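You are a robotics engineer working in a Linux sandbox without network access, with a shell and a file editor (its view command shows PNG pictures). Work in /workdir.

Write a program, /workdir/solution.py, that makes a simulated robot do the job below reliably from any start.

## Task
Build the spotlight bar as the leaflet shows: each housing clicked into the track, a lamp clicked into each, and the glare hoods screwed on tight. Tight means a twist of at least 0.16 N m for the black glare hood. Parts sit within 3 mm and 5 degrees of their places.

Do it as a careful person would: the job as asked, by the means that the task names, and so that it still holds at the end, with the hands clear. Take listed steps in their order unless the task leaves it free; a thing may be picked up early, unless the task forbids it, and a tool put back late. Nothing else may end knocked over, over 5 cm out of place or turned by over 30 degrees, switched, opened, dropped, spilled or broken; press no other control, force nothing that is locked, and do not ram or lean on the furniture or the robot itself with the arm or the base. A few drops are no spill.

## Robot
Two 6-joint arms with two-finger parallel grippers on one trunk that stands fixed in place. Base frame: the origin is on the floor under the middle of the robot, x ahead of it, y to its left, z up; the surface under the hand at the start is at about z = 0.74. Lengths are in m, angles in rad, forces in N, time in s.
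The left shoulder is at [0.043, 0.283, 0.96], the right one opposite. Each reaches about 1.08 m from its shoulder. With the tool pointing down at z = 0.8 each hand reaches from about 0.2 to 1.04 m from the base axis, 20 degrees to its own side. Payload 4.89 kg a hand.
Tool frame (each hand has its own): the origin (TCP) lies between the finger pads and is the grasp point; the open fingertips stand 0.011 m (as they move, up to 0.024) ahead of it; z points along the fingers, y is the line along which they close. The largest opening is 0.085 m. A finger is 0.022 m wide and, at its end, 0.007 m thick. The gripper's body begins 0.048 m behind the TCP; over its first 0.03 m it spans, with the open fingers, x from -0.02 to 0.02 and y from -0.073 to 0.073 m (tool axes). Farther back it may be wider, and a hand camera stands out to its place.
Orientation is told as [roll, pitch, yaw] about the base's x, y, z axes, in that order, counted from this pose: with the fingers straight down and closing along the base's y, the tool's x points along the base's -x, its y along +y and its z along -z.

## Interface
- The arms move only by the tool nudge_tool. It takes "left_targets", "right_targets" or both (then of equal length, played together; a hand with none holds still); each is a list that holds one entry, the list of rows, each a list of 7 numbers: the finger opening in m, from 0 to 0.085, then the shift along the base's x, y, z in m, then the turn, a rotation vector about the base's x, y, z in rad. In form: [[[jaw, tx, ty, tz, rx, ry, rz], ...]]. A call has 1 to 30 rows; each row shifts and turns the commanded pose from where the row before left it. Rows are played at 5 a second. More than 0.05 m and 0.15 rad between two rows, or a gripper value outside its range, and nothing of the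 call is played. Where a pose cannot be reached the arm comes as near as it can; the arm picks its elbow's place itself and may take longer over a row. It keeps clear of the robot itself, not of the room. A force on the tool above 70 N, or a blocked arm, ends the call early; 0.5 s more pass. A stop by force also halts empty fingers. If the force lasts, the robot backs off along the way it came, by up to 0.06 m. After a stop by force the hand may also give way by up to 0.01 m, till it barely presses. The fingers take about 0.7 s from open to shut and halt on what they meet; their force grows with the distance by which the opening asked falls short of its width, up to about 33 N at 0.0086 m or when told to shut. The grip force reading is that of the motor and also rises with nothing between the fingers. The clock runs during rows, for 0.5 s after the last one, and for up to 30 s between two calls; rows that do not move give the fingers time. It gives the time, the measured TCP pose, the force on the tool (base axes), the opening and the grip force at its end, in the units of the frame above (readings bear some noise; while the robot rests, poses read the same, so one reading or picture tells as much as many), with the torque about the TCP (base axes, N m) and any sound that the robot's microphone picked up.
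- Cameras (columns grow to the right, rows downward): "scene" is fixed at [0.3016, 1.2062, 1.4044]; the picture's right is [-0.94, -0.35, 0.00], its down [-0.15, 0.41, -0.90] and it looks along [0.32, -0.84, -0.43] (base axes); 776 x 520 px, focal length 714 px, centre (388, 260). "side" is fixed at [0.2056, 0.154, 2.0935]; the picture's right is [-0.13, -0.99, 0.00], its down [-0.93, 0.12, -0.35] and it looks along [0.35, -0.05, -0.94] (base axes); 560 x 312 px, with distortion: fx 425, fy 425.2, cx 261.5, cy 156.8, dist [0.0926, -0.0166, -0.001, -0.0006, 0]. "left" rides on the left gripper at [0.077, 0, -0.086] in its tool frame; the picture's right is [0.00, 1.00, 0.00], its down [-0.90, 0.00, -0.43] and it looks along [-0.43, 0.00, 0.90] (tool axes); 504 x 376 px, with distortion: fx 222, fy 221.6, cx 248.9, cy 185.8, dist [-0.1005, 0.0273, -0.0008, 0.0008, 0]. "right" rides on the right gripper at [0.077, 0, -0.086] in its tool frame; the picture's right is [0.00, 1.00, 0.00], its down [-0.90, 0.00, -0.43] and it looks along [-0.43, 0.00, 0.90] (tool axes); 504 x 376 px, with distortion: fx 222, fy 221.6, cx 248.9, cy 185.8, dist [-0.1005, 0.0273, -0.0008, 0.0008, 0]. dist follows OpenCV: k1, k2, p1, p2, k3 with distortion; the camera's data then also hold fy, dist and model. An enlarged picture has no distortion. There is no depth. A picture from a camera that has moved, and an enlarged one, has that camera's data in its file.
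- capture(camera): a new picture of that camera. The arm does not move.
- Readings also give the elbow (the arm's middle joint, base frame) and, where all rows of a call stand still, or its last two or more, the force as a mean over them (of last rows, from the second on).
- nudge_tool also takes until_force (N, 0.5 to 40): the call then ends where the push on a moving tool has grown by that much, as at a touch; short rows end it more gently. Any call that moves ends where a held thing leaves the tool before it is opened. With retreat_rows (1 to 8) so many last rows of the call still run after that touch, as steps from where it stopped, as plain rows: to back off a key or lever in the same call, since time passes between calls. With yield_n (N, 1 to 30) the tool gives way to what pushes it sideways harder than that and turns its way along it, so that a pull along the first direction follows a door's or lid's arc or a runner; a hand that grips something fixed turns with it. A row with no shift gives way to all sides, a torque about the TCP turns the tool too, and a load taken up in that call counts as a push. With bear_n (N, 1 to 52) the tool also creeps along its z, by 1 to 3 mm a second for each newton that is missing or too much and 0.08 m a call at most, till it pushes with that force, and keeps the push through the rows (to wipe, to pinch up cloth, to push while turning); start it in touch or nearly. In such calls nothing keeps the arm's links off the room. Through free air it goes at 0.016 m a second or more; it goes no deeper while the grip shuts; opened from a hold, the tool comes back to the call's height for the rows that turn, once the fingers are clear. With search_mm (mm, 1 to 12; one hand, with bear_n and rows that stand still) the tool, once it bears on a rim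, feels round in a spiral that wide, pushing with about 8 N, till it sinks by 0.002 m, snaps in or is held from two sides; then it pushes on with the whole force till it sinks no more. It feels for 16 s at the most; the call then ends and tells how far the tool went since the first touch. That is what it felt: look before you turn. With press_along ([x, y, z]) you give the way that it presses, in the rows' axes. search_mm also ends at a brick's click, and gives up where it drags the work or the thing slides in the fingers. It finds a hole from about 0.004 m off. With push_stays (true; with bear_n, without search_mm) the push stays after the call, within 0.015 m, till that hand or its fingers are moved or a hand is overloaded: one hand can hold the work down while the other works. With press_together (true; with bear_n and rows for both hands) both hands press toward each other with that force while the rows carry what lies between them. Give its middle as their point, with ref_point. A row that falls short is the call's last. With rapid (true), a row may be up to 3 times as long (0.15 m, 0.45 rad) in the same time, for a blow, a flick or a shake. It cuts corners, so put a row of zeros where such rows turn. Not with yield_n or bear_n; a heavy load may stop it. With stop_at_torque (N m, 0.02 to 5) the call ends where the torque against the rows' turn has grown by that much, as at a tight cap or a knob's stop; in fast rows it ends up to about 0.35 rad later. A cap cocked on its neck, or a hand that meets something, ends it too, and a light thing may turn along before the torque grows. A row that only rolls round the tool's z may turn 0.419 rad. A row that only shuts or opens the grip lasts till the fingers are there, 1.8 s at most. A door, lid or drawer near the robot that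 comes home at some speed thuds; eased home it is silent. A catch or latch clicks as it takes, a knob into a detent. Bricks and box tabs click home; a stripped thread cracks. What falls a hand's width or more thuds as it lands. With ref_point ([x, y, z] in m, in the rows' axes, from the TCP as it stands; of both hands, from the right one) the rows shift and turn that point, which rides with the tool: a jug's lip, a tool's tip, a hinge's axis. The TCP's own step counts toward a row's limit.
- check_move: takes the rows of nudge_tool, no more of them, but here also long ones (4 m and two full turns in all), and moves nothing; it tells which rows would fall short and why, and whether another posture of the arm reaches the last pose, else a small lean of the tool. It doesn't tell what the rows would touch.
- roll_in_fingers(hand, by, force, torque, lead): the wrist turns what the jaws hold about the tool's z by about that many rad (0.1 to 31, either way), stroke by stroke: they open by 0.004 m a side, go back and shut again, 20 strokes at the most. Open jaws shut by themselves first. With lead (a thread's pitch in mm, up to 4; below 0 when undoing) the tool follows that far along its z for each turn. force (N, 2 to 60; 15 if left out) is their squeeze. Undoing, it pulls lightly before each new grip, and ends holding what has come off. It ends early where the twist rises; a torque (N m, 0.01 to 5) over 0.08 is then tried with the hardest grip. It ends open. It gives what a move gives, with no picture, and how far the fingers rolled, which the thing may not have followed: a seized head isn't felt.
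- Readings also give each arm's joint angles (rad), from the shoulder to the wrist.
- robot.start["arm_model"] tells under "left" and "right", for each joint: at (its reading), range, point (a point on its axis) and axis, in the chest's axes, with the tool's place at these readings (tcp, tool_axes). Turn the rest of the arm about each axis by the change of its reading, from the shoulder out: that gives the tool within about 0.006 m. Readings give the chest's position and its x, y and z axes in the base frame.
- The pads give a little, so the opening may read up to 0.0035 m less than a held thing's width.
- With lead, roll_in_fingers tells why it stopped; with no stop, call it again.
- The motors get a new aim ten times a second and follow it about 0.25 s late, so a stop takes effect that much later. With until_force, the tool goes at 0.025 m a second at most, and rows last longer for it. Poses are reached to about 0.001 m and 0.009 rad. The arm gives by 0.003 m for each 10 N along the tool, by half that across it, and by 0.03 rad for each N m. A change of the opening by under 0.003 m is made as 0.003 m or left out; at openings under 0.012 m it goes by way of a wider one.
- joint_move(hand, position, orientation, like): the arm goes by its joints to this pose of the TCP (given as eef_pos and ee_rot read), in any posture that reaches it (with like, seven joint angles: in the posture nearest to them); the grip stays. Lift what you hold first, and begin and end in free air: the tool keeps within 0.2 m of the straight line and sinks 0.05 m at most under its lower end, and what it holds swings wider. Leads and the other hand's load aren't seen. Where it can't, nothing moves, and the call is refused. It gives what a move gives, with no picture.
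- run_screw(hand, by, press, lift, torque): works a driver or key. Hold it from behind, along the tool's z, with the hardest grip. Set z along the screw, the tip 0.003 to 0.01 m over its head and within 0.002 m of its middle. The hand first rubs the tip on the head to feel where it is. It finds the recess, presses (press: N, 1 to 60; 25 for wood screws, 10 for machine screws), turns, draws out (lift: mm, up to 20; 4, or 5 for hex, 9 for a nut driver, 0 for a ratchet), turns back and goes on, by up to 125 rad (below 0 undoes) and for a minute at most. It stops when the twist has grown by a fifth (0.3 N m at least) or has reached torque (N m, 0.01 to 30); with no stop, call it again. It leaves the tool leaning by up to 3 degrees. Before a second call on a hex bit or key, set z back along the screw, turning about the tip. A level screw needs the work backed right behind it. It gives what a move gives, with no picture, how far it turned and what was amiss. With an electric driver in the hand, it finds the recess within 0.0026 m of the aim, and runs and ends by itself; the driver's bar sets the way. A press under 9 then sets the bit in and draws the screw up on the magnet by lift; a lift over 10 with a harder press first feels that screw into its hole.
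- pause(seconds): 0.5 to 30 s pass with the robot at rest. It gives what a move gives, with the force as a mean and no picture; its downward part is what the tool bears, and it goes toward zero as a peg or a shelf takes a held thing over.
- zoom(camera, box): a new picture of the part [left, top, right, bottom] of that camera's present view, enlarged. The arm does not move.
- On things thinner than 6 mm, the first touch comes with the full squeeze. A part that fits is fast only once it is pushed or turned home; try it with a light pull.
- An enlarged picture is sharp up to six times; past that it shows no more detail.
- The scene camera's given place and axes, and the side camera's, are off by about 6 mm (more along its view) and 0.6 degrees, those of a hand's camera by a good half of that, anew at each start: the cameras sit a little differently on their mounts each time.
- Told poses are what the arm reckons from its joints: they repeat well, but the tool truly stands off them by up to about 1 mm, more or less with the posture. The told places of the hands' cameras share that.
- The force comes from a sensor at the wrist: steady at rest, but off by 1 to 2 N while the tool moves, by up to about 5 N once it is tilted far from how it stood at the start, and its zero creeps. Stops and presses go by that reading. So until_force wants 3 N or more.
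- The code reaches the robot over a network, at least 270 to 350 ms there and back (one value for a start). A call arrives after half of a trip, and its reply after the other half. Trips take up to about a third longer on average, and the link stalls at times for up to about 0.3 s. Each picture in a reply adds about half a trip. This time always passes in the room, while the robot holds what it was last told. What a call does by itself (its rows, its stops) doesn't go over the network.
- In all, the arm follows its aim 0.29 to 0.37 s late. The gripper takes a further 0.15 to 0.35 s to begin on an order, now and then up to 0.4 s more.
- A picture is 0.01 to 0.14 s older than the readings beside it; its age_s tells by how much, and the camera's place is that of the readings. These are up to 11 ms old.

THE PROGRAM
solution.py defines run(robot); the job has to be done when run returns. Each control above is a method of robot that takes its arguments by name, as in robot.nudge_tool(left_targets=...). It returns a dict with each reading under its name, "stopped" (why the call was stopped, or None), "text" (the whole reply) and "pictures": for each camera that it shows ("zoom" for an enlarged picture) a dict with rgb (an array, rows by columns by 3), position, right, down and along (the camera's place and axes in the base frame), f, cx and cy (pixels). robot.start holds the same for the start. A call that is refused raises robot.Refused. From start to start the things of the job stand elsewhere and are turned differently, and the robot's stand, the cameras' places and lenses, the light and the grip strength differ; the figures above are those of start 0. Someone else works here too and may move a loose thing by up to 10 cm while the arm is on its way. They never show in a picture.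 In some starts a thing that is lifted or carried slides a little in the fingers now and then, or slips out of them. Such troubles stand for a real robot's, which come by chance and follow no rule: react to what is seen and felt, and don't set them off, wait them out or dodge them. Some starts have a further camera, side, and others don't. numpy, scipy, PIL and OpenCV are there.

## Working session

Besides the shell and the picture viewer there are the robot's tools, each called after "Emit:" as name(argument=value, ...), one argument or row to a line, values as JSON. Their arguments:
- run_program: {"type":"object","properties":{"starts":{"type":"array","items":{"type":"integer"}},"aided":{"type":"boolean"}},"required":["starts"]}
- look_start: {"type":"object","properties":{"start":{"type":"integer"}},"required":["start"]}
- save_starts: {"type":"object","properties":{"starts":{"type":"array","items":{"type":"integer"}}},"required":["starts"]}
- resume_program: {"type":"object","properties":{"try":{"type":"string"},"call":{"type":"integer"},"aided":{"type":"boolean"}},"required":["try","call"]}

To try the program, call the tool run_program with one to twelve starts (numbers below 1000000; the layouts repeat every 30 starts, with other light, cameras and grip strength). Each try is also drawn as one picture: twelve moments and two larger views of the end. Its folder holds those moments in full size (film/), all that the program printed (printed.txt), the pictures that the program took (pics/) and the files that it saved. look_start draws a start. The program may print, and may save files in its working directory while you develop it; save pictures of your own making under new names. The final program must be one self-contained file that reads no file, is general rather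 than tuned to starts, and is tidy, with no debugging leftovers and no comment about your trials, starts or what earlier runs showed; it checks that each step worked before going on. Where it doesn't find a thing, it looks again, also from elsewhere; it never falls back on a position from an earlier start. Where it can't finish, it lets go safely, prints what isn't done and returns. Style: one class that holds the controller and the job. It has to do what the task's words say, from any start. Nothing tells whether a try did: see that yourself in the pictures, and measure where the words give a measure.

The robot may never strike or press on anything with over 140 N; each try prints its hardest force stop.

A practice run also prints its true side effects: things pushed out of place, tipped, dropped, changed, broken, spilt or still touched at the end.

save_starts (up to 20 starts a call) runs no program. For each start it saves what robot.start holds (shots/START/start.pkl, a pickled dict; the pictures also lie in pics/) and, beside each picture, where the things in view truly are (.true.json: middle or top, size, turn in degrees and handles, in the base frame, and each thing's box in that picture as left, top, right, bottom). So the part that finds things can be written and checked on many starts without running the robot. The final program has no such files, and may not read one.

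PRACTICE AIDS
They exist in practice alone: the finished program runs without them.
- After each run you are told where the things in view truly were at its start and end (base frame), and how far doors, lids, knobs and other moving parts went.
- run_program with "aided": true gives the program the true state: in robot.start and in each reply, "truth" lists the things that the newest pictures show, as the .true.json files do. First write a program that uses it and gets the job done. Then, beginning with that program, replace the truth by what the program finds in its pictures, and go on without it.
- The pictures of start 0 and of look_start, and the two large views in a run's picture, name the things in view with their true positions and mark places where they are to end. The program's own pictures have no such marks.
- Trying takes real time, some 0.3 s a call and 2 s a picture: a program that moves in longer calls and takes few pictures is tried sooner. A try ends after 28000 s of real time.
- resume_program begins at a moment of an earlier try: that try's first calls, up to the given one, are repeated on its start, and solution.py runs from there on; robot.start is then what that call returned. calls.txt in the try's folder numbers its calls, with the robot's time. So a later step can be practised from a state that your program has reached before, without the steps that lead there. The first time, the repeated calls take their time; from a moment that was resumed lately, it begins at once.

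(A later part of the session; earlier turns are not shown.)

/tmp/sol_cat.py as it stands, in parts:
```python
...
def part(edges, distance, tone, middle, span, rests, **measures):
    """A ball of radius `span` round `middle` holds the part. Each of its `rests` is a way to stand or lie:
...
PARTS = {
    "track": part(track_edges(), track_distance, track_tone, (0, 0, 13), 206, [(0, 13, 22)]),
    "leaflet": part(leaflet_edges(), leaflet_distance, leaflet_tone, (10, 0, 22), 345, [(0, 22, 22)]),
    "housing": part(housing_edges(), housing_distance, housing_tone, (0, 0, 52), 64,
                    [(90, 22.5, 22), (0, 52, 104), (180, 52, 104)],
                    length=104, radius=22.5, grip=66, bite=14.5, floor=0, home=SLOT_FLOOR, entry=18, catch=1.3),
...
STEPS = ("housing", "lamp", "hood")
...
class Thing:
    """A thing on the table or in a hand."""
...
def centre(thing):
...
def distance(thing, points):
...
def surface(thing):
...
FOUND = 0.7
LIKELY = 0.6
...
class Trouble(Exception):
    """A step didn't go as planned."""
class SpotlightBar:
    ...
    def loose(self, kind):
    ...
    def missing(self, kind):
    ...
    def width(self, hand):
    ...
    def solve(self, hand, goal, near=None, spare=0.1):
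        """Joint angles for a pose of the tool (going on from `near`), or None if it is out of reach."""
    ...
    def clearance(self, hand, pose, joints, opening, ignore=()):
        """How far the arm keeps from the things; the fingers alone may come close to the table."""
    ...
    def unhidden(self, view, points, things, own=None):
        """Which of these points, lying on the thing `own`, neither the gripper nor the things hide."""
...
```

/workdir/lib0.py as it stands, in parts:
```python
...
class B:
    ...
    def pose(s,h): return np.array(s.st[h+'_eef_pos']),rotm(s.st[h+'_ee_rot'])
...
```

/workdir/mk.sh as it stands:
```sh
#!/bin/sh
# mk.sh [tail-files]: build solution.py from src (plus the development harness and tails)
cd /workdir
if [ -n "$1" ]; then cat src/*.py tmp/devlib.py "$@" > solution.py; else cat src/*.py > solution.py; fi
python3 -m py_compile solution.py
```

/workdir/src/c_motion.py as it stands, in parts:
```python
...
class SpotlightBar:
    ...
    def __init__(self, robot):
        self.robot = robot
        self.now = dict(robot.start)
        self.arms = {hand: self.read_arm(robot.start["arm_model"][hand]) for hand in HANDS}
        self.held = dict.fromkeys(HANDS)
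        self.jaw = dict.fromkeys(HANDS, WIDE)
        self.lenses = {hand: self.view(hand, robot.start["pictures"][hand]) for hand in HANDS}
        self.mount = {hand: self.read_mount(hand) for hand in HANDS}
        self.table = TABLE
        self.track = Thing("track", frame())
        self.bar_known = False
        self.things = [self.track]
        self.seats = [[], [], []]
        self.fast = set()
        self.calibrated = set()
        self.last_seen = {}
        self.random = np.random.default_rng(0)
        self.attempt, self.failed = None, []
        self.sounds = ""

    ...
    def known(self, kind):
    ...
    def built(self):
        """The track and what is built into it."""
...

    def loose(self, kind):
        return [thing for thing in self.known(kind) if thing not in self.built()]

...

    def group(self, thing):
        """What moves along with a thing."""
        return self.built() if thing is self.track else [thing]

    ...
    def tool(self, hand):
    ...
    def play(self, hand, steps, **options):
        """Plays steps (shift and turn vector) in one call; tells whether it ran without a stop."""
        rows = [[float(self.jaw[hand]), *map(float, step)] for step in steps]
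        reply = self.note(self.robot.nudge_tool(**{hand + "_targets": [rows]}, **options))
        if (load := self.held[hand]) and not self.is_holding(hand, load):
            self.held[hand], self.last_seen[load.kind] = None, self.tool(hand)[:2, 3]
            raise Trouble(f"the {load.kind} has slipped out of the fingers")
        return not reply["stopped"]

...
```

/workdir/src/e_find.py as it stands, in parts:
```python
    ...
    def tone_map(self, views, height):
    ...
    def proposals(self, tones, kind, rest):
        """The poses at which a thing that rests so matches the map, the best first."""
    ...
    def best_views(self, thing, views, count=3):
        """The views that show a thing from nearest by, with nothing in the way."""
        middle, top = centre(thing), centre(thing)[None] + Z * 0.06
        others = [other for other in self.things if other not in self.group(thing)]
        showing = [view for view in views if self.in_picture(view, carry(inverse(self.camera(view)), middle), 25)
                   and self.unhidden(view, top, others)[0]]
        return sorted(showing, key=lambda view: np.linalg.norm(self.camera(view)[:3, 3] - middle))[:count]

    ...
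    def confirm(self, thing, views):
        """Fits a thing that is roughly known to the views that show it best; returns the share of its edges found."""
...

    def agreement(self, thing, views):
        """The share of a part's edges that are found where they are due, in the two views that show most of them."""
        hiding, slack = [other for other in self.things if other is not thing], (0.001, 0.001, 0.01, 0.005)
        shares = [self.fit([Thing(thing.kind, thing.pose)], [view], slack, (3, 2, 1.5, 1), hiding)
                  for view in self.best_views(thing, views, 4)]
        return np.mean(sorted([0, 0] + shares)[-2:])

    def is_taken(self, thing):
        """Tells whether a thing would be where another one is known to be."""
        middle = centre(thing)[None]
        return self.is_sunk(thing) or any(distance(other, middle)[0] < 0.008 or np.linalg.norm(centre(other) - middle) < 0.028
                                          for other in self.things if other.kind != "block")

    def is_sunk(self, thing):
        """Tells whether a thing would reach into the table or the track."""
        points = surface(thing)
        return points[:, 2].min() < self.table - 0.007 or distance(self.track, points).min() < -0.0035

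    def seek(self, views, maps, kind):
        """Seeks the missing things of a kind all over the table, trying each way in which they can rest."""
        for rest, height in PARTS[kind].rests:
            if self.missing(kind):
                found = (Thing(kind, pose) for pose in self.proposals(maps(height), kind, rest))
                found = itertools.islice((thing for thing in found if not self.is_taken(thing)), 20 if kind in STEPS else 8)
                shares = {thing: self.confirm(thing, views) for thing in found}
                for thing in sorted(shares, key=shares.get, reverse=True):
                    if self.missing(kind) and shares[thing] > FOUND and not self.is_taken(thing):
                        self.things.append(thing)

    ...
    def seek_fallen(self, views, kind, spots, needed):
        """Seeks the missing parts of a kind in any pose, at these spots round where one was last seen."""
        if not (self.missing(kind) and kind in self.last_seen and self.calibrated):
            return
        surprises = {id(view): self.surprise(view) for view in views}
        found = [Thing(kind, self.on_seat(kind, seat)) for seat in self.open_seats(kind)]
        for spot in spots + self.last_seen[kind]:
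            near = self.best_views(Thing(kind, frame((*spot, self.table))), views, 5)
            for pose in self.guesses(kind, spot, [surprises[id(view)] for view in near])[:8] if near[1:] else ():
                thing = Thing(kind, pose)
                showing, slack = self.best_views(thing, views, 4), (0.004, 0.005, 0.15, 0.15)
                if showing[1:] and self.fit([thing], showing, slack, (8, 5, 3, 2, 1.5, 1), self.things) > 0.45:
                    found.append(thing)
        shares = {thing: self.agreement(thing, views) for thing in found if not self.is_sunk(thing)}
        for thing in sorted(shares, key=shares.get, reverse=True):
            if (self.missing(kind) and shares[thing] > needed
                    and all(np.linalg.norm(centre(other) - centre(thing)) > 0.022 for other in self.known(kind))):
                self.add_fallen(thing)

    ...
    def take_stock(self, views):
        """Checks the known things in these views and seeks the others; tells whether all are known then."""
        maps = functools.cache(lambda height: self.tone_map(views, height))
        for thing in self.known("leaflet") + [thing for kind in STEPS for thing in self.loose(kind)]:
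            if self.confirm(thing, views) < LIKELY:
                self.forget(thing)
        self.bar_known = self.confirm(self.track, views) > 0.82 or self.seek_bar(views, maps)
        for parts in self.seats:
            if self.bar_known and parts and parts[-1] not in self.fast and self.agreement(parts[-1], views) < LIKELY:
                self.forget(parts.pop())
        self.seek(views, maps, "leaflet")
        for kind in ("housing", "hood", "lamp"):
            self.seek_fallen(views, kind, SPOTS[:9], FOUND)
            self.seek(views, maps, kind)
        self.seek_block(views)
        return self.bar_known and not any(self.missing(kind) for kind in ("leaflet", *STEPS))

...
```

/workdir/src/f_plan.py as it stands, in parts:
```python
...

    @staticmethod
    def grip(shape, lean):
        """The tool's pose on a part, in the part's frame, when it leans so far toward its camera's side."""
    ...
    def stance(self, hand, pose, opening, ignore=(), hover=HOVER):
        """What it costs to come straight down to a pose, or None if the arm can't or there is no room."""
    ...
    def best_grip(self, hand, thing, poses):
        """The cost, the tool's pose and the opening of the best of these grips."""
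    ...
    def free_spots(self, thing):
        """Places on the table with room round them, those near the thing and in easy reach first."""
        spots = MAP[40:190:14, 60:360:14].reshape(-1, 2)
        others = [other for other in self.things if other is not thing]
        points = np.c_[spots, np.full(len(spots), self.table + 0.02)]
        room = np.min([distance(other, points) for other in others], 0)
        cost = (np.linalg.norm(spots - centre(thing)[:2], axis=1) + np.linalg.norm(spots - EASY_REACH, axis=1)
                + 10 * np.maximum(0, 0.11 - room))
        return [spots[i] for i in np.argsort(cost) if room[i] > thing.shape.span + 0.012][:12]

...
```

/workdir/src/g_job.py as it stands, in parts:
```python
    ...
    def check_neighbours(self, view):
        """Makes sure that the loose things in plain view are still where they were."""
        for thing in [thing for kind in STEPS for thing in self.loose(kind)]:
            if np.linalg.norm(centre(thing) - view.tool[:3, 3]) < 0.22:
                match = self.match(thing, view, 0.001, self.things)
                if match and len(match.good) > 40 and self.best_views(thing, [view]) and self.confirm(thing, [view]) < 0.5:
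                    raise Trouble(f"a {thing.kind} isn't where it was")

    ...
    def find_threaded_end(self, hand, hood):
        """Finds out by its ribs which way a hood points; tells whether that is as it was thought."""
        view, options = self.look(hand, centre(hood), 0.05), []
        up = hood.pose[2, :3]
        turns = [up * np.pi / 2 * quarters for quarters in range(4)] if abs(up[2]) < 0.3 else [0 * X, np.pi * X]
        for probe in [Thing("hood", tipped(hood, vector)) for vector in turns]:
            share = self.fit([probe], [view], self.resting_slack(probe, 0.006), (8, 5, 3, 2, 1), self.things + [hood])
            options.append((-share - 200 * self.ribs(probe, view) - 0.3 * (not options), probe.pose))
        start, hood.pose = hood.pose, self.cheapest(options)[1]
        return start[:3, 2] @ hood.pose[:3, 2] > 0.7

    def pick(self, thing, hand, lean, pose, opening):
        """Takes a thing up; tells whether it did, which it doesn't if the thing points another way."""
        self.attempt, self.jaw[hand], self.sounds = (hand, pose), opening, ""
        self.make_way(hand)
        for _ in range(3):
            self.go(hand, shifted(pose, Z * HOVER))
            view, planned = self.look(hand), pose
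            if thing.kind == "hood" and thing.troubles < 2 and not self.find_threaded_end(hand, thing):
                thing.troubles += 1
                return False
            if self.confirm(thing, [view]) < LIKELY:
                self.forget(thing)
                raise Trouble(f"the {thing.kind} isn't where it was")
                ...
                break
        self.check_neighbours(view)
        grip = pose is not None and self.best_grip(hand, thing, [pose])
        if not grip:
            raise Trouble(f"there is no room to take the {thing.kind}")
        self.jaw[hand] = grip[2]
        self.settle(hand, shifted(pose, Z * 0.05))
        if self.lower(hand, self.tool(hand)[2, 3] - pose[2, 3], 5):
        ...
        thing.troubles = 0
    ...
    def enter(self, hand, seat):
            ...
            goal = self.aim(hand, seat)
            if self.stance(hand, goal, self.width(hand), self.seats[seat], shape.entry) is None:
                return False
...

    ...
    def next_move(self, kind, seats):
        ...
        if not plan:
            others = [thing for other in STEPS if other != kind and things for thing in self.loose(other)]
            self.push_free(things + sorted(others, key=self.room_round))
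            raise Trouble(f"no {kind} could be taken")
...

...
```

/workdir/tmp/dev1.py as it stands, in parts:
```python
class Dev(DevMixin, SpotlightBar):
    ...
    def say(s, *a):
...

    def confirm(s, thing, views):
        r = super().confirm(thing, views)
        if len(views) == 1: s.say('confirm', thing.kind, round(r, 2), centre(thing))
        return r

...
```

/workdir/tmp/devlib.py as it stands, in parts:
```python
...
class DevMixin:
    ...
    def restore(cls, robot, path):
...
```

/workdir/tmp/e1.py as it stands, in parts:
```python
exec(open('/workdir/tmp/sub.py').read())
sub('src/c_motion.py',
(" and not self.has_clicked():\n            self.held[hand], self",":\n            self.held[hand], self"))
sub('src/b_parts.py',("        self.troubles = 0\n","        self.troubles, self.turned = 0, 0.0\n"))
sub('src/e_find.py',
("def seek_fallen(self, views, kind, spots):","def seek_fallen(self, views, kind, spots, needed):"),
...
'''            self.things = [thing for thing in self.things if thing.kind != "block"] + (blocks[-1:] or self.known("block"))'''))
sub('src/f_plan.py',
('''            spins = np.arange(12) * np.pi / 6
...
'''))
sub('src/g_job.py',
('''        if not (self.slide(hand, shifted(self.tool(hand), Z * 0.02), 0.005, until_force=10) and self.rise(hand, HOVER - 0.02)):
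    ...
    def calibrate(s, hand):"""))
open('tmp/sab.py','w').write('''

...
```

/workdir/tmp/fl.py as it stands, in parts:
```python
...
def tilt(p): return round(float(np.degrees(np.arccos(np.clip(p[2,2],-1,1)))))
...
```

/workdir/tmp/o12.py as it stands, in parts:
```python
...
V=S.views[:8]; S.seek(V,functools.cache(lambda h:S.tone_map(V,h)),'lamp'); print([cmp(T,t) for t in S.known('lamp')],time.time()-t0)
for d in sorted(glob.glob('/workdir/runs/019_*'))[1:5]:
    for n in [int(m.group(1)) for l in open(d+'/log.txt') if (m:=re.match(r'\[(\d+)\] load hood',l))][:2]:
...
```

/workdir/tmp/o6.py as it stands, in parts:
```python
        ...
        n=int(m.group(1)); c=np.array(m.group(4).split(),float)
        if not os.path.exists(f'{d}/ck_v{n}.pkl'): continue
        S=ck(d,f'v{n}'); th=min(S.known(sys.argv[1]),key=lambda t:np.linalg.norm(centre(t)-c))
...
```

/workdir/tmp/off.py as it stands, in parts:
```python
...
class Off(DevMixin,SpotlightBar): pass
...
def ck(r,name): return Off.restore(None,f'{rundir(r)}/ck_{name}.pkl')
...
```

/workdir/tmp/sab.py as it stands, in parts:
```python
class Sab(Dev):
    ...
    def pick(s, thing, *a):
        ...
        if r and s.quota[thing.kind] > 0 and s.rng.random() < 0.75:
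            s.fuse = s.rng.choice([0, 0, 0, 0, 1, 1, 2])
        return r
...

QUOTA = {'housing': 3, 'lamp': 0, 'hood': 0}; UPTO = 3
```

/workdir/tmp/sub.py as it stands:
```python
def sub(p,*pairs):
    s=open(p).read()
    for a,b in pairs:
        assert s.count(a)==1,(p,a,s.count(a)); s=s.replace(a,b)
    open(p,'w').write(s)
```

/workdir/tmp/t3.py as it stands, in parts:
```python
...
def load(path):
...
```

```bash
cd /workdir && python3 - <<'E'
exec(open('tmp/sub.py').read())
sub('src/e_find.py',
('''        middle = centre(thing)[None]
        return self.is_sunk(thing) or any(distance(other, middle)[0] < 0.008 or np.linalg.norm(centre(other) - middle) < 0.028
                                          for other in self.things if other.kind != "block")

    def is_sunk(self, thing):
        """Tells whether a thing would reach into the table or the track."""
        points = surface(thing)
        return points[:, 2].min() < self.table - 0.007 or distance(self.track, points).min() < -0.0035
''','''        middle = centre(thing)[None]
        return thing.kind in STEPS and self.is_sunk(thing) or any(
            distance(other, middle)[0] < 0.008 or np.linalg.norm(centre(other) - middle) < 0.028
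            for other in self.things if other.kind != "block")

    def is_sunk(self, thing):
        """Tells whether a part would reach into the table, the track or a loose part."""
        points = surface(thing)
        return (points[:, 2].min() < self.table - 0.007 or distance(self.track, points).min() < -0.0035
                or any((distance(other, points) < -0.004).mean() > 0.12 for kind in STEPS for other in self.loose(kind)))
'''),
('''            if (self.missing(kind) and shares[thing] > needed
                    and all(''','''            if (self.missing(kind) and shares[thing] > needed and not self.is_sunk(thing)
                    and all('''),
('for thing in found if not self.is_sunk(thing)}','for thing in found}'),
)
sub('src/f_plan.py',('''    @staticmethod
    def cheapest(''','''    def has_room(self, hand, pose, ignore):
        """A last check, less strict than the planning, of a pose that lies just below the hand."""
        joints, opening = self.solve(hand, pose, self.joints(hand), spare=0.04), max(self.jaw[hand], self.width(hand))
        return joints is not None and self.clearance(hand, pose, joints, opening, ignore) > -0.0005

    @staticmethod
    def cheapest('''))
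sub('src/g_job.py',
('''        grip = pose is not None and self.best_grip(hand, thing, [pose])
        if not grip:
            raise Trouble(f"there is no room to take the {thing.kind}")
        self.jaw[hand] = grip[2]
''','''        if pose is None or not self.has_room(hand, pose, [thing]):
            self.failed.append(self.attempt)
            return False
'''),
('''which it doesn't if the thing points another way."""''','''which it doesn't if a close look calls for another grip."""'''),
('if self.stance(hand, goal, self.width(hand), self.seats[seat], shape.entry) is None:','if not self.has_room(hand, goal, self.seats[seat]):'),
)
E
./mk.sh; cat > tmp/o23.py <<'E'
exec(open("/workdir/tmp/fl.py").read())
for d in sorted(glob.glob('/workdir/runs/02[12]_*')):
    f=min(glob.glob(d+'/ck_s*.pkl'),key=lambda f:int(f.split('ck_s')[1][:-4])); S=Off.restore(None,f); V=S.views; S.take_stock(V)
    n=[S.missing(k) for k in ('leaflet',)+STEPS]; out=[]
    for kind in ('lamp','hood','housing'):
        rest,h=PARTS[kind].rests[0]; keep=S.things; S.things=[t for t in S.things if t.kind not in(kind,'block') and (kind=='lamp' or t.kind!='lamp')]
        P=[th for p in S.proposals(S.tone_map(V,h),kind,rest) if not S.is_taken(th:=Thing(kind,p))]
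        sh=[round(float(S.confirm(th,V)),2) for th in P[:70]]; S.things=keep
        out.append(f"{kind} {len(P)} {[(i,s) for i,s in enumerate(sh) if s>0.55]}")
    print(d[-3:],n,*out,flush=True)
E
timeout 570 python3 tmp/o23.py
```

```text
151 [0, 0, 0, 0] lamp 105 [(0, 0.74), (1, 0.75), (3, 0.86)] hood 58 [(0, 0.98), (1, 0.86), (2, 0.81), (6, 0.57)] housing 105 [(0, 0.99), (1, 0.92), (2, 0.9), (4, 0.57), (5, 0.58)]
160 [0, 0, 0, 0] lamp 83 [(0, 0.76), (1, 0.79), (7, 0.79)] hood 48 [(0, 0.83), (1, 0.93), (2, 0.85)] housing 100 [(0, 0.9), (1, 0.92), (2, 0.96), (4, 0.56), (7, 0.59), (38, 0.59)]
173 [0, 0, 0, 0] lamp 97 [(1, 0.89), (2, 0.9), (5, 0.82)] hood 42 [(0, 1.0), (1, 0.92), (2, 0.99)] housing 100 [(0, 0.85), (1, 0.93), (2, 0.96), (49, 0.56)]
184 [0, 0, 0, 0] lamp 99 [(0, 0.84), (1, 0.81), (2, 0.81)] hood 53 [(0, 0.92), (2, 1.0), (3, 0.98), (8, 0.68)] housing 115 [(0, 0.84), (1, 0.86), (2, 0.83), (24, 0.57)]
200 [0, 0, 0, 0] lamp 98 [(2, 0.91), (6, 0.92), (7, 0.88)] hood 57 [(0, 1.0), (1, 1.0), (2, 0.96)] housing 115 [(0, 0.96), (1, 0.9), (2, 0.99), (3, 0.56)]
205 [0, 0, 1, 0] lamp 82 [(2, 0.88), (9, 0.81), (69, 0.77)] hood 53 [(0, 0.99), (1, 0.95), (2, 1.0)] housing 101 [(0, 0.98), (1, 0.84), (2, 0.98)]
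206 [0, 0, 0, 0] lamp 78 [(1, 0.86), (6, 0.84), (17, 0.84)] hood 38 [(0, 1.0), (1, 1.0), (2, 0.98)] housing 101 [(0, 0.85), (1, 0.89), (2, 0.92), (5, 0.58)]
211 [0, 0, 1, 0] lamp 98 [(6, 0.86), (18, 0.81), (20, 0.91)] hood 61 [(0, 1.0), (1, 0.96), (2, 0.99), (3, 0.59)] housing 106 [(0, 0.95), (1, 0.97), (2, 0.89), (3, 0.56), (4, 0.59), (68, 0.56)]
217 [0, 0, 0, 0] lamp 73 [(0, 0.9), (2, 0.73), (5, 0.7)] hood 46 [(0, 0.96), (1, 0.97), (2, 0.99)] housing 99 [(0, 0.85), (1, 0.91), (2, 0.86), (4, 0.56)]
223 [0, 0, 0, 0] lamp 86 [(0, 0.93), (1, 0.85), (4, 0.83)] hood 36 [(0, 0.93), (1, 1.0), (2, 0.98), (10, 0.58)] housing 97 [(0, 0.85), (1, 0.95), (2, 0.9), (3, 0.59), (4, 0.58)]
227 [0, 0, 0, 0] lamp 103 [(1, 0.88), (2, 0.85), (11, 0.8)] hood 69 [(0, 1.0), (1, 0.96), (2, 0.88), (33, 0.56)] housing 120 [(0, 0.92), (1, 0.93), (2, 0.87), (3, 0.6)]
231 [0, 0, 0, 0] lamp 99 [(0, 0.77), (1, 0.84), (6, 0.82)] hood 33 [(0, 0.89), (1, 0.99), (2, 0.96), (10, 0.57)] housing 120 [(0, 0.85), (1, 0.89), (2, 0.95), (3, 0.58), (5, 0.59), (24, 0.69)]
```

```bash
cd /workdir && python3 - <<'E'
exec(open('tmp/sub.py').read())
sub('src/e_find.py',('20 if kind in STEPS else 8)','90 if kind == "lamp" else 20)'))
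E
./mk.sh; grep -n "PICK\|SET DOWN\|Looking\|load\|left [-0-9]\|press\|fallen\|DROP" runs/022_start206/log.txt | cut -c1-170 | tail -32;  grep -n "PICK\|SET DOWN\|Looking\|load\|left [-0-9]\|press\|fallen\|DROP\|confirm" runs/022_start217/log.txt | cut -c1-170
```

```text
6:[69] PICK housing left 0.79 [0.5099 0.3243 0.7677] 0.063
10:[80] load housing [-0.1  0.3 -0.1] [ 0.002  0.002 -0.004] [0.96]
13:DROP housing 83 [0.756 0.162 0.77 ]
15:Looking again, since the housing has slipped out of the fingers.
16:[104] fallen housing [0.7566 0.1621 0.8021] tilt 0 True False 0.9
22:[140] press True 1 [-5.3  2.9 27.2]
23:[141] PICK housing left 0.79 [0.796  0.4898 0.7677] 0.063
27:DROP housing 150 [0.791 0.421 0.938]
29:Looking again, since the housing has slipped out of the fingers.
30:[170] fallen housing [0.6967 0.3463 0.7645] tilt 90 False False 0.94
33:[200] PICK housing left 0.79 [0.7131 0.3552 0.77  ] 0.063
37:DROP housing 208 [0.763 0.038 0.837]
39:Looking again, since the housing has slipped out of the fingers.
40:[228] fallen housing [ 0.6912 -0.0368  0.7644] tilt 90 False False 0.89
43:[258] PICK housing left 0.79 [ 0.6752 -0.0476  0.7694] 0.063
46:[269] load housing [ 0.1 -0.3 -0.3] [ 0.001 -0.003  0.015] [0.97]
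49:[273] left 1.2 [ 0.  -1.5  0.2]
50:[274] press True 1 [-3.3  0.5 26.8]
51:[276] PICK housing left -2.0 [0.9792 0.4    0.7698] 0.063
54:Looking again, since the housing isn't where it was.
57:[327] PICK housing left -2.0 [1.0119 0.4391 0.77  ] 0.063
60:[334] SET DOWN
61:[339] PICK housing left 0.79 [0.81   0.3676 0.7685] 0.063
64:[348] load housing [-0.   0.2 -0.3] [ 0.003  0.    -0.013] [1.0]
67:[352] left 0.9 [ 0.3 -2.1  3.1]
68:[353] press True 1 [-2.2  2.4 25.7]
6:[69] PICK housing left 0.79 [0.8507 0.2648 0.7674] 0.063
7:[72] confirm housing 0.98 [0.8674 0.2563 0.7623]
8:[72] confirm housing 0.76 [0.7752 0.1119 0.7623]
9:[72] confirm housing 0.98 [0.8674 0.2563 0.7623]
10:DROP housing 77 [0.734 0.054 0.848]
12:Looking again, since the housing has slipped out of the fingers.
13:[98] fallen housing [0.7307 0.0653 0.7753] tilt 59 False False 0.84
14:[98] fallen hood [ 0.7122 -0.0048  0.7581] tilt 8 False False 0.94
17:[128] PICK housing left 0.79 [0.7345 0.079  0.7898] 0.063
18:[131] confirm housing 0.84 [0.7304 0.0653 0.7752]
19:[131] confirm housing 0.93 [0.7822 0.1036 0.7623]
20:[131] confirm housing 0.89 [ 0.8441 -0.0056  0.7626]
21:[131] confirm housing 0.84 [0.7304 0.0653 0.7752]
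22:[131] confirm hood 0.88 [0.5768 0.1464 0.7619]
23:[131] confirm hood 1.0 [ 0.5802 -0.0062  0.762 ]
24:[131] confirm hood 0.62 [ 0.7114 -0.0046  0.7582]
25:DROP housing 136 [ 0.664 -0.029  0.834]
27:Looking again, since the housing has slipped out of the fingers.
28:[157] fallen housing [ 0.7002 -0.0131  0.8001] tilt 72 False False 0.89
29:[157] fallen hood [ 0.8556 -0.0319  0.7645] tilt 71 False False 0.77
31:[187] fallen hood [ 0.8552 -0.0331  0.7625] tilt 76 False False 0.77
33:[187] PICK housing left 0.79 [ 0.7163 -0.0089  0.8109] 0.063
34:[190] confirm housing 0.99 [ 0.6994 -0.0133  0.8001]
35:[190] confirm housing 0.99 [ 0.6994 -0.0133  0.8001]
36:[190] confirm hood 1.0 [ 0.5808 -0.006   0.7617]
37:DROP housing 195 [ 0.568 -0.081  0.839]
39:Looking again, since the housing has slipped out of the fingers.
40:[215] fallen housing [ 0.6413 -0.1336  0.78  ] tilt 56 False False 0.84
42:[245] fallen hood [ 0.7063 -0.0117  0.7574] tilt 1 False False 1.0
44:[245] PICK housing left 0.79 [ 0.6428 -0.147   0.7952] 0.063
45:[248] confirm housing 0.72 [ 0.641  -0.1339  0.7798]
46:[248] confirm housing 0.72 [ 0.641  -0.1339  0.7798]
47:[248] confirm hood 0.5 [ 0.7063 -0.0117  0.7574]
48:[254] load housing [-1.   0.5  0.1] [-0.     0.009 -0.022] [1.0]
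51:[259] left 1.2 [-0.1  0.  -0.5]
52:[260] press True 1 [-6.4  1.9 26.1]
53:[262] PICK housing right 0.95 [0.8356 0.0101 0.7689] 0.063
54:[265] confirm housing 0.93 [ 0.8454 -0.0055  0.7627]
55:[265] confirm housing 0.93 [ 0.8454 -0.0055  0.7627]
56:[272] load housing [ 0.3  0.  -0.5] [-0.001 -0.005 -0.001] [0.06, 0.45, 0.62, 0.08, 0.05, 0.11, 0.43, 0.08, 0.32]
59:[278] left 15.2 [-1.7 -0.1 -2. ]
60:[279] left 1.0 [-3.5 -0.6 11.1]
61:[280] press True 1 [-9.2 -1.1 27.3]
62:[282] PICK housing left 1.57 [0.7948 0.1004 0.7699] 0.063
63:[285] confirm housing 0.99 [0.7822 0.1048 0.7623]
64:[285] confirm housing 0.98 [0.7822 0.1048 0.7623]
65:[285] confirm hood 0.54 [ 0.7063 -0.0117  0.7574]
66:[289] SET DOWN
67:[293] PICK housing left 0.79 [0.7401 0.1517 0.7675] 0.063
68:[295] confirm housing 0.99 [0.7265 0.1385 0.7623]
69:[295] confirm housing 0.99 [0.7265 0.1385 0.7623]
70:[295] confirm hood 1.0 [0.5769 0.146  0.7614]
71:[295] confirm hood 0.61 [ 0.7047 -0.0165  0.7576]
72:[301] load housing [ 0.7  0.3 -0.4] [ 0.002 -0.001  0.003] [1.0]
75:[307] left 21.7 [-0.2  1.1 -2.9]
76:[310] load housing [-0.1 -1.  -5.1] [-0.004  0.004  0.045] [1.0]
79:[315] left 2.1 [-0.1  1.3 -1.8]
80:[316] press True 1 [-5.8 -0.6 26.4]
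```

```bash
cd /workdir && python3 - <<'E'
exec(open('tmp/sub.py').read())
sub('src/c_motion.py',('''    def group(self, thing):''','''    def others(self, thing):
        return [other for other in self.things if other not in self.group(thing)]

    def group(self, thing):'''))
sub('src/e_find.py',
('''        others = [other for other in self.things if other not in self.group(thing)]
''',''),('self.unhidden(view, top, others)[0]','self.unhidden(view, top, self.others(thing))[0]'),
('''        hiding, slack = [other for other in self.things if other is not thing], (0.001, 0.001, 0.01, 0.005)
        shares = [self.fit([Thing(thing.kind, thing.pose)], [view], slack, (3, 2, 1.5, 1), hiding)
''','''        slack = (0.001, 0.001, 0.01, 0.005)
        shares = [self.fit([Thing(thing.kind, thing.pose)], [view], slack, (3, 2, 1.5, 1), self.others(thing))
'''),
('''    def agreement(self, thing, views):''','''    def sight(self, thing, view):
        """Fits a loose part to a close view, if need be in height and tilt too; returns the share of its edges found."""
        share, probe = self.confirm(thing, [view]), Thing(thing.kind, thing.pose)
        if share < 0.8:
            free = self.fit([probe], [view], (0.004, 0.003, 0.1, 0.1), (8, 5, 3, 2, 1.5, 1), self.others(thing))
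            if free > max(share + 0.1, FOUND) and not self.is_sunk(probe, thing):
                thing.pose, share = probe.pose, free
        return share

    def agreement(self, thing, views):'''),
('''    def is_sunk(self, thing):
        """Tells whether a part would reach into the table, the track or a loose part."""
        points = surface(thing)
        return (points[:, 2].min() < self.table - 0.007 or distance(self.track, points).min() < -0.0035
                or any((distance(other, points) < -0.004).mean() > 0.12 for kind in STEPS for other in self.loose(kind)))
''','''    def is_sunk(self, thing, ignore=None):
        """Tells whether a part would reach into the table, the track or a loose part."""
        points = surface(thing)
        return (points[:, 2].min() < self.table - 0.007 or distance(self.track, points).min() < -0.0035
                or any((distance(other, points) < -0.004).mean() > 0.12 for other in self.loose(*STEPS) if other is not ignore))
'''),
('[thing for kind in STEPS for thing in self.loose(kind)]','self.loose(*STEPS)'),
('self.known("leaflet") + self.loose(*STEPS)','self.loose("leaflet", *STEPS)'),
)
sub('src/c_motion.py',('''    def loose(self, kind):
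        return [thing for thing in self.known(kind) if thing not in self.built()]''','''    def loose(self, *kinds):
        return [thing for thing in self.things if thing.kind in kinds and thing not in self.built()]'''))
sub('src/f_plan.py',('''        others = [other for other in self.things if other is not thing]
''',''),('for other in others], 0)','for other in self.others(thing)], 0)'))
sub('src/g_job.py',
('for thing in [thing for kind in STEPS for thing in self.loose(kind)]:','for thing in self.loose(*STEPS):'),
('self.confirm(thing, [view]) < 0.5:','self.sight(thing, view) < 0.5:'),
('if self.confirm(thing, [view]) < LIKELY:','if self.sight(thing, view) < LIKELY:'),
('self.things + [hood])','self.others(hood))'),
('''            others = [thing for other in STEPS if other != kind and things for thing in self.loose(other)]
''','''            others = [thing for thing in self.loose(*STEPS) if things and thing not in things]
'''))
sub('tmp/dev1.py',('''    def confirm(s, thing, views):
        r = super().confirm(thing, views)
        if len(views) == 1: s.say('confirm', thing.kind, round(r, 2), centre(thing))
        return r''','''    def sight(s, thing, view):
        s.shares = []; r = super().sight(thing, view); s.say('sight', thing.kind, s.shares, centre(thing), round(np.degrees(np.arccos(np.clip(thing.pose[2, 2], -1, 1)))))
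        return r'''))
E
./mk.sh; cat > tmp/o24.py <<'E'
exec(open("/workdir/tmp/fl.py").read())
for n in (131,248,285,295):
    S=ck(217,f'v{n}'); v=S.last_view; th=min(S.loose('hood'),key=lambda t:np.linalg.norm(centre(t)[:2]-(0.706,-0.01)))
    p=th.pose; c=S.confirm(th,[v]); th.pose=p
    print(n,round(c,2),round(S.sight(th,v),2),centre(th),tilt(th.pose))
# hood ends on real hover views
class V(Off):
    def ribs(s,h,v): r=super().ribs(h,v); s.o.append((round(200*r,2),round(float(s.sh),2))); return r
    def fit(s,*a,**k): s.sh=super().fit(*a,**k); return s.sh
    def look(s,*a): return s.last_view
for d in sorted(glob.glob('/workdir/runs/019_*'))[1:]:
    for l in open(d+'/log.txt'):
        if 'confirm hood' in l:
            n=int(l[1:l.index(']')]); f=f'{d}/ck_v{n}.pkl'
            if not os.path.exists(f): continue
            S=Off.restore(None,f); S.__class__=V; S.o=[]; v=S.last_view
            th=min(S.loose('hood'),key=lambda t:np.linalg.norm(centre(t)-v.tool[:3,3]))
            if np.linalg.norm(centre(th)[:2]-v.tool[:2,3])<0.02 and n!=globals().get('last'): last=n; print(d[-3:],n,S.find_threaded_end(v.hand,th),S.o)
E
timeout 570 python3 tmp/o24.py
```

```text
131 0.63 0.63 [ 0.7114 -0.0046  0.7582] 8
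248 0.5 1.0 [ 0.7073 -0.0109  0.7605] 1
285 0.54 1.0 [ 0.7044 -0.0107  0.7619] 0
295 0.61 1.0 [ 0.7045 -0.0125  0.7613] 0
104 314 True [(np.float64(0.82), 0.94), (np.float64(0.18), 0.95)]
104 370 True [(np.float64(2.04), 1.0), (np.float64(0.29), 0.95)]
104 423 True [(np.float64(1.74), 0.98), (np.float64(0.48), 1.0)]
107 173 True [(np.float64(1.07), 1.0), (np.float64(0.48), 0.98)]
107 229 True [(np.float64(0.78), 1.0), (np.float64(0.2), 0.95)]
107 283 True [(np.float64(0.28), 0.96), (np.float64(0.34), 0.89)]
110 164 True [(np.float64(0.51), 0.98), (np.float64(0.24), 0.98)]
110 220 True [(np.float64(0.64), 0.98), (np.float64(0.31), 0.98)]
110 275 True [(np.float64(1.2), 1.0), (np.float64(0.8), 0.96)]
114 148 True [(np.float64(0.72), 1.0), (np.float64(0.39), 0.95)]
114 203 True [(np.float64(0.76), 0.98), (np.float64(0.52), 0.98)]
114 257 True [(np.float64(1.12), 0.99), (np.float64(0.42), 0.94)]
116 281 True [(np.float64(0.86), 0.92), (np.float64(0.62), 0.93)]
116 343 True [(np.float64(1.62), 0.83), (np.float64(0.25), 0.87)]
116 398 True [(np.float64(1.24), 0.94), (np.float64(0.08), 0.85)]
t91 185 True [(np.float64(0.27), 1.0), (np.float64(0.2), 0.95)]
t91 239 True [(np.float64(0.73), 0.94), (np.float64(0.65), 0.93)]
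t91 292 True [(np.float64(0.55), 1.0), (np.float64(0.8), 0.98)]
t94 191 True [(np.float64(0.59), 0.96), (np.float64(0.18), 0.86)]
t94 246 True [(np.float64(0.53), 1.0), (np.float64(0.14), 0.98)]
t94 302 True [(np.float64(0.36), 1.0), (np.float64(0.34), 0.96)]
```

```bash
cd /workdir && python3 - <<'E'
exec(open('tmp/sub.py').read())
sub('src/c_motion.py',('        self.last_seen = {}\n','        self.last_seen, self.slipped = {}, set()\n'),
('''self.tool(hand)[:2, 3]
            raise Trouble''','''self.tool(hand)[:2, 3]
            self.slipped.add(load.kind)
            raise Trouble'''))
sub('src/g_job.py',('''            if thing.kind == "hood" and thing.troubles < 2 and not self.find_threaded_end(hand, thing):
''','''            in_doubt = thing.kind == "hood" and ("hood" in self.slipped or thing.pose[2, 2] < 0.9) and thing.troubles < 2
            if in_doubt and not self.find_threaded_end(hand, thing):
'''))
sub('tmp/sab.py',("QUOTA = {'housing': 3, 'lamp': 0, 'hood': 0}; UPTO = 3","QUOTA = {'housing': 0, 'lamp': 3, 'hood': 3}; UPTO = 10"),
("s.rng.choice([0, 0, 0, 0, 1, 1, 2])","s.rng.choice([0, 0, 0, 0, 0, 1, 1, 2])"))
E
./mk.sh tmp/dev1.py tmp/sab.py; python3 tmp/mock.py 3 13 | cut -c1-200
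```

```text
3 [1, 3, 3, 3, 1] ok 14s 152 58 1286 cal5 cal5 hou:l0.8 hou:l0.8 hou:l1.6 DOWN hou:l0.8 lam:r0.0 lam:r0.0 lam:r0.0 hoo:l0.0 [r4.5/0.0] hoo:r0.0 [l4.5/0.0] hoo:l0.0 [l4.5/0.0]
13 [0, 3, 3, 3, 1] ok 14s 151 58 1293 cal5 cal5 hou:l0.8 hou:l0.9 hou:l1.6 DOWN hou:l0.8 lam:r0.0 lam:r0.0 lam:l0.3 hoo:l0.0 [l4.5/0.0] hoo:l0.0 [l4.5/0.0] hoo:l0.0 [l4.5/0.0]
```

Emit:
run_program(
  starts=[243,252,259,268],
)

```text
start 243: the program ran to its end; ended at 835 s after 282 calls; force stops 0; side effects: none; picture: runs/023_start243/film.png
truly, at the start (base frame, m): white lighting track middle [0.518, -0.156, 0.753], turned 180.0 degrees; white spot housing middle [0.724, 0.122, 0.762], turned 64.0 degrees; white spot housing middle [0.653, 0.299, 0.762], turned 59.0 degrees; white spot housing middle [0.51, 0.189, 0.762], turned -6.0 degrees; reflector lamp middle [0.688, -0.353, 0.782], turned -55.0 degrees; reflector lamp middle [0.743, -0.314, 0.782], turned -55.0 degrees; reflector lamp middle [0.799, -0.275, 0.782], turned -55.0 degrees; black glare hood middle [0.56, -0.044, 0.762], turned 132.0 degrees; black glare hood middle [0.572, -0.4, 0.762], turned -9.0 degrees; black glare hood middle [0.676, -0.026, 0.762], turned 154.0 degrees; wooden lamp block middle [0.743, -0.314, 0.757], turned -55.0 degrees
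truly, at the end (base frame, m): white lighting track middle [0.518, -0.156, 0.753], turned 180.0 degrees; white spot housing middle [0.643, -0.156, 0.8], turned 0.0 degrees; white spot housing middle [0.393, -0.156, 0.8], turned 0.0 degrees; white spot housing middle [0.518, -0.156, 0.8], turned 0.0 degrees; reflector lamp middle [0.708, -0.267, 0.754], turned 72.0 degrees; reflector lamp middle [0.606, 0.101, 0.754], turned -69.0 degrees; reflector lamp middle [0.393, -0.156, 0.844], turned -30.0 degrees; black glare hood middle [0.56, -0.044, 0.762], turned 132.0 degrees; black glare hood middle [0.572, -0.4, 0.762], turned -9.0 degrees; black glare hood middle [0.676, -0.026, 0.762], turned 154.0 degrees; leaflet middle [0.964, -0.089, 0.873], turned -91.0 degrees; wooden lamp block middle [0.744, -0.313, 0.757], turned -55.0 degrees
fast 4 calls 282 real 1416 | [77] SET DOWN | DROP lamp 111 [ 0.393 -0.154  0.872] | the lamp!. | [132] fallen lamp [ 0.3937 -0.156   0.8451] tilt 0 True False 0.92 | [132] PUSH IN 0 | DROP lamp 147 [ 0.692 -0.234  0.876] | the lamp!. | [168] fallen lamp [ 0.663  -0.2435  0.7553] tilt 70 False False 0.81 | DROP lamp 175 [ 0.54  -0.181  0.91 ] | the lamp!. | [202] SET DOWN | the lamp isn't where it was. | [257] fallen lamp [0.6059 0.1018 0.7547] tilt 67 False False 0.78 | the lamp isn't where it was. | [280] fallen lamp [0.6065 0.1018 0.754 ] tilt 67 False False 0.76 | the lamp isn't where it was.

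start 252: the program ran to its end; ended at 947 s after 308 calls; force stops 0; side effects: sb lamp1 on the floor; picture: runs/023_start252/film.png
truly, at the start (base frame, m): white lighting track middle [0.76, -0.05, 0.753], turned -89.0 degrees; white spot housing middle [0.48, 0.033, 0.762], turned -18.0 degrees; white spot housing middle [0.875, 0.116, 0.762], turned 174.0 degrees; white spot housing middle [0.533, 0.265, 0.762], turned -152.0 degrees; reflector lamp middle [0.721, -0.354, 0.782], turned -93.0 degrees; reflector lamp middle [0.789, -0.357, 0.782], turned -93.0 degrees; reflector lamp middle [0.857, -0.36, 0.782], turned -93.0 degrees; black glare hood middle [0.719, 0.25, 0.762], turned 11.0 degrees; black glare hood middle [0.841, 0.255, 0.762], turned 141.0 degrees; black glare hood middle [0.63, -0.156, 0.762], turned 123.0 degrees; wooden lamp block middle [0.789, -0.357, 0.757], turned -93.0 degrees
truly, at the end (base frame, m): white lighting track middle [0.759, -0.05, 0.753], turned -89.0 degrees; white spot housing middle [0.758, 0.075, 0.8], turned 91.0 degrees; white spot housing middle [0.761, -0.175, 0.8], turned 91.0 degrees; white spot housing middle [0.759, -0.05, 0.8], turned 90.0 degrees; reflector lamp middle [-0.05, 0.646, 0.014], turned 160.0 degrees; reflector lamp middle [0.759, -0.05, 0.844], turned -62.0 degrees; reflector lamp middle [0.761, -0.175, 0.844], turned -88.0 degrees; black glare hood middle [0.666, 0.269, 0.762], turned 22.0 degrees; black glare hood middle [0.86, 0.303, 0.762], turned 143.0 degrees; black glare hood middle [0.593, -0.116, 0.762], turned 120.0 degrees; leaflet middle [1.045, -0.045, 0.873], turned -95.0 degrees
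fast 5 calls 308 real 1798 | DROP lamp 93 [ 0.759 -0.175  0.923] | the lamp!. | [114] fallen lamp [ 0.7596 -0.1755  0.8455] tilt 0 True False 0.9 | [114] PUSH IN 2 | DROP lamp 143 [ 0.727 -0.286  0.904] | the lamp!. | DROP lamp 173 [0.75  0.009 0.919] | the lamp!. | [224] fallen lamp [ 0.9653 -0.0969  0.7713] tilt 35 False False 0.61 | [224] PUSH FREE lamp [ 0.9653 -0.0969  0.7713] None | [224] PUSH FREE hood [ 0.63   -0.1563  0.7622] ('left', array([-0.0424,  0.0424,  0.    ])) | no lamp could be taken. | [248] fallen hood [ 0.5926 -0.1151  0.7613] tilt 2 False False 1.0 | [248] fallen lamp [ 0.9662 -0.0939  0.771 ] tilt 43 False False 0.71 | [248] PUSH FREE lamp [ 0.9662 -0.0939  0.771 ] None | [248] PUSH FREE hood [0.84   0.2549 0.7622] ('left', array([0.023 , 0.0554, 0.    ])) | no lamp could be taken. | [272] fallen hood [0.8594 0.3028 0.7624] tilt 2 False False 1.0 | [302] fallen lamp [ 0.9635 -0.0913  0.7745] tilt 43 False False 0.71 | [302] PUSH FREE lamp [ 0.9635 -0.0913  0.7745] None | [302] PUSH FREE hood [0.718  0.2489 0.7621] ('left', array([-0.0554,  0.023 ,  0.    ])) | no lamp could be taken.

start 259: the program ran to its end; ended at 866 s after 278 calls; force stops 0; side effects: none; picture: runs/023_start259/film.png
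truly, at the start (base frame, m): white lighting track middle [0.681, -0.052, 0.753], turned -89.0 degrees; white spot housing middle [0.82, 0.038, 0.762], turned 168.0 degrees; white spot housing middle [0.854, 0.352, 0.762], turned -40.0 degrees; white spot housing middle [0.831, 0.18, 0.762], turned -148.0 degrees; reflector lamp middle [0.657, -0.377, 0.782], turned -77.0 degrees; reflector lamp middle [0.724, -0.362, 0.782], turned -77.0 degrees; reflector lamp middle [0.79, -0.347, 0.782], turned -77.0 degrees; black glare hood middle [0.613, 0.244, 0.762], turned 77.0 degrees; black glare hood middle [0.568, 0.145, 0.762], turned -127.0 degrees; black glare hood middle [0.499, -0.07, 0.762], turned 155.0 degrees; wooden lamp block middle [0.724, -0.362, 0.757], turned -77.0 degrees
truly, at the end (base frame, m): white lighting track middle [0.681, -0.052, 0.753], turned -89.0 degrees; white spot housing middle [0.681, -0.052, 0.8], turned 91.0 degrees; white spot housing middle [0.683, -0.177, 0.8], turned 91.0 degrees; white spot housing middle [0.68, 0.073, 0.8], turned 91.0 degrees; reflector lamp middle [0.51, -0.205, 0.754], turned 159.0 degrees; reflector lamp middle [0.683, -0.177, 0.844], turned -82.0 degrees; reflector lamp middle [0.68, 0.073, 0.844], turned -51.0 degrees; black glare hood middle [0.613, 0.244, 0.762], turned 77.0 degrees; black glare hood middle [0.568, 0.145, 0.762], turned -127.0 degrees; black glare hood middle [0.499, -0.07, 0.762], turned 155.0 degrees; wooden lamp block middle [0.724, -0.361, 0.757], turned -77.0 degrees
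fast 5 calls 278 real 1450 | DROP lamp 99 [0.679 0.073 0.856] | the lamp!. | [120] fallen lamp [0.679  0.0734 0.8458] tilt 0 True False 0.92 | [120] PUSH IN 0 | DROP lamp 139 [ 0.682 -0.177  0.856] | the lamp!. | [160] fallen lamp [ 0.6821 -0.1771  0.8457] tilt 0 True False 0.79 | [160] PUSH IN 2 | DROP lamp 174 [ 0.678 -0.083  0.921] | the lamp!. | [195] fallen lamp [ 0.6232 -0.1616  0.7555] tilt 69 False False 0.86 | [195] PUSH FREE lamp [ 0.6232 -0.1616  0.7555] ('left', array([-0.023 ,  0.0554,  0.    ])) | no lamp could be taken. | [219] fallen lamp [ 0.6159 -0.1093  0.7564] tilt 67 False False 0.9 | [228] SET DOWN | the lamp isn't where it was. | [254] fallen lamp [ 0.5088 -0.2043  0.7561] tilt 66 False False 0.74 | the lamp isn't where it was. | [275] fallen lamp [ 0.509  -0.2044  0.7559] tilt 67 False False 0.74 | the lamp isn't where it was.

start 268: the program ran to its end; ended at 938 s after 308 calls; force stops 0; side effects: none; picture: runs/023_start268/film.png
truly, at the start (base frame, m): white lighting track middle [0.646, 0.091, 0.753], turned -85.0 degrees; white spot housing middle [0.513, 0.411, 0.762], turned -67.0 degrees; white spot housing middle [0.468, 0.224, 0.762], turned 155.0 degrees; white spot housing middle [0.802, 0.489, 0.762], turned 31.0 degrees; reflector lamp middle [0.53, -0.206, 0.782], turned -91.0 degrees; reflector lamp middle [0.598, -0.208, 0.782], turned -91.0 degrees; reflector lamp middle [0.666, -0.209, 0.782], turned -91.0 degrees; black glare hood middle [0.773, 0.144, 0.762], turned -56.0 degrees; black glare hood middle [0.774, 0.001, 0.762], turned -139.0 degrees; black glare hood middle [0.502, -0.022, 0.762], turned 76.0 degrees; wooden lamp block middle [0.598, -0.208, 0.757], turned -91.0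 degrees
truly, at the end (base frame, m): white lighting track middle [0.646, 0.09, 0.753], turned -85.0 degrees; white spot housing middle [0.657, -0.034, 0.8], turned 95.0 degrees; white spot housing middle [0.635, 0.215, 0.8], turned 95.0 degrees; white spot housing middle [0.646, 0.09, 0.8], turned 95.0 degrees; reflector lamp middle [0.646, 0.09, 0.844], turned -87.0 degrees; reflector lamp middle [0.657, -0.034, 0.844], turned -80.0 degrees; reflector lamp middle [0.488, 0.247, 0.754], turned 51.0 degrees; black glare hood middle [0.773, 0.144, 0.762], turned -56.0 degrees; black glare hood middle [0.757, 0.052, 0.762], turned -135.0 degrees; black glare hood middle [0.502, -0.022, 0.762], turned 76.0 degrees; leaflet middle [0.936, 0.082, 0.873], turned -94.0 degrees; wooden lamp block middle [0.598, -0.208, 0.757], turned -91.0 degrees
fast 5 calls 308 real 1790 | DROP lamp 96 [0.647 0.058 0.92 ] | the lamp!. | DROP lamp 130 [ 0.657 -0.033  0.857] | the lamp!. | [150] fallen lamp [ 0.6568 -0.0345  0.8459] tilt 0 True False 0.91 | [180] PUSH IN 2 | DROP lamp 198 [0.645 0.09  0.856] | the lamp!. | [218] fallen lamp [0.6464 0.0904 0.8451] tilt 0 True False 0.88 | [248] fallen lamp [0.867  0.2248 0.7612] tilt 40 False False 0.75 | [248] PUSH IN 1 | [255] PUSH FREE lamp [0.867  0.2248 0.7612] None | [255] PUSH FREE hood [0.7742 0.0008 0.7621] ('left', array([-0.023 ,  0.0554,  0.    ])) | no lamp could be taken. | [278] fallen hood [0.7546 0.0518 0.7608] tilt 1 False False 1.0 | [278] PUSH FREE lamp [0.8683 0.2351 0.7612] None | [278] PUSH FREE hood [0.7546 0.0518 0.7608] ('right', array([-0.  , -0.06,  0.  ])) | no lamp could be taken. | [302] fallen hood [ 0.7564 -0.0035  0.7619] tilt 1 False False 1.0 | [302] PUSH FREE lamp [0.8693 0.2373 0.7612] None | [302] PUSH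 FREE hood [ 0.7564 -0.0035  0.7619] ('left', array([0.  , 0.06, 0.  ])) | no lamp could be taken.
```

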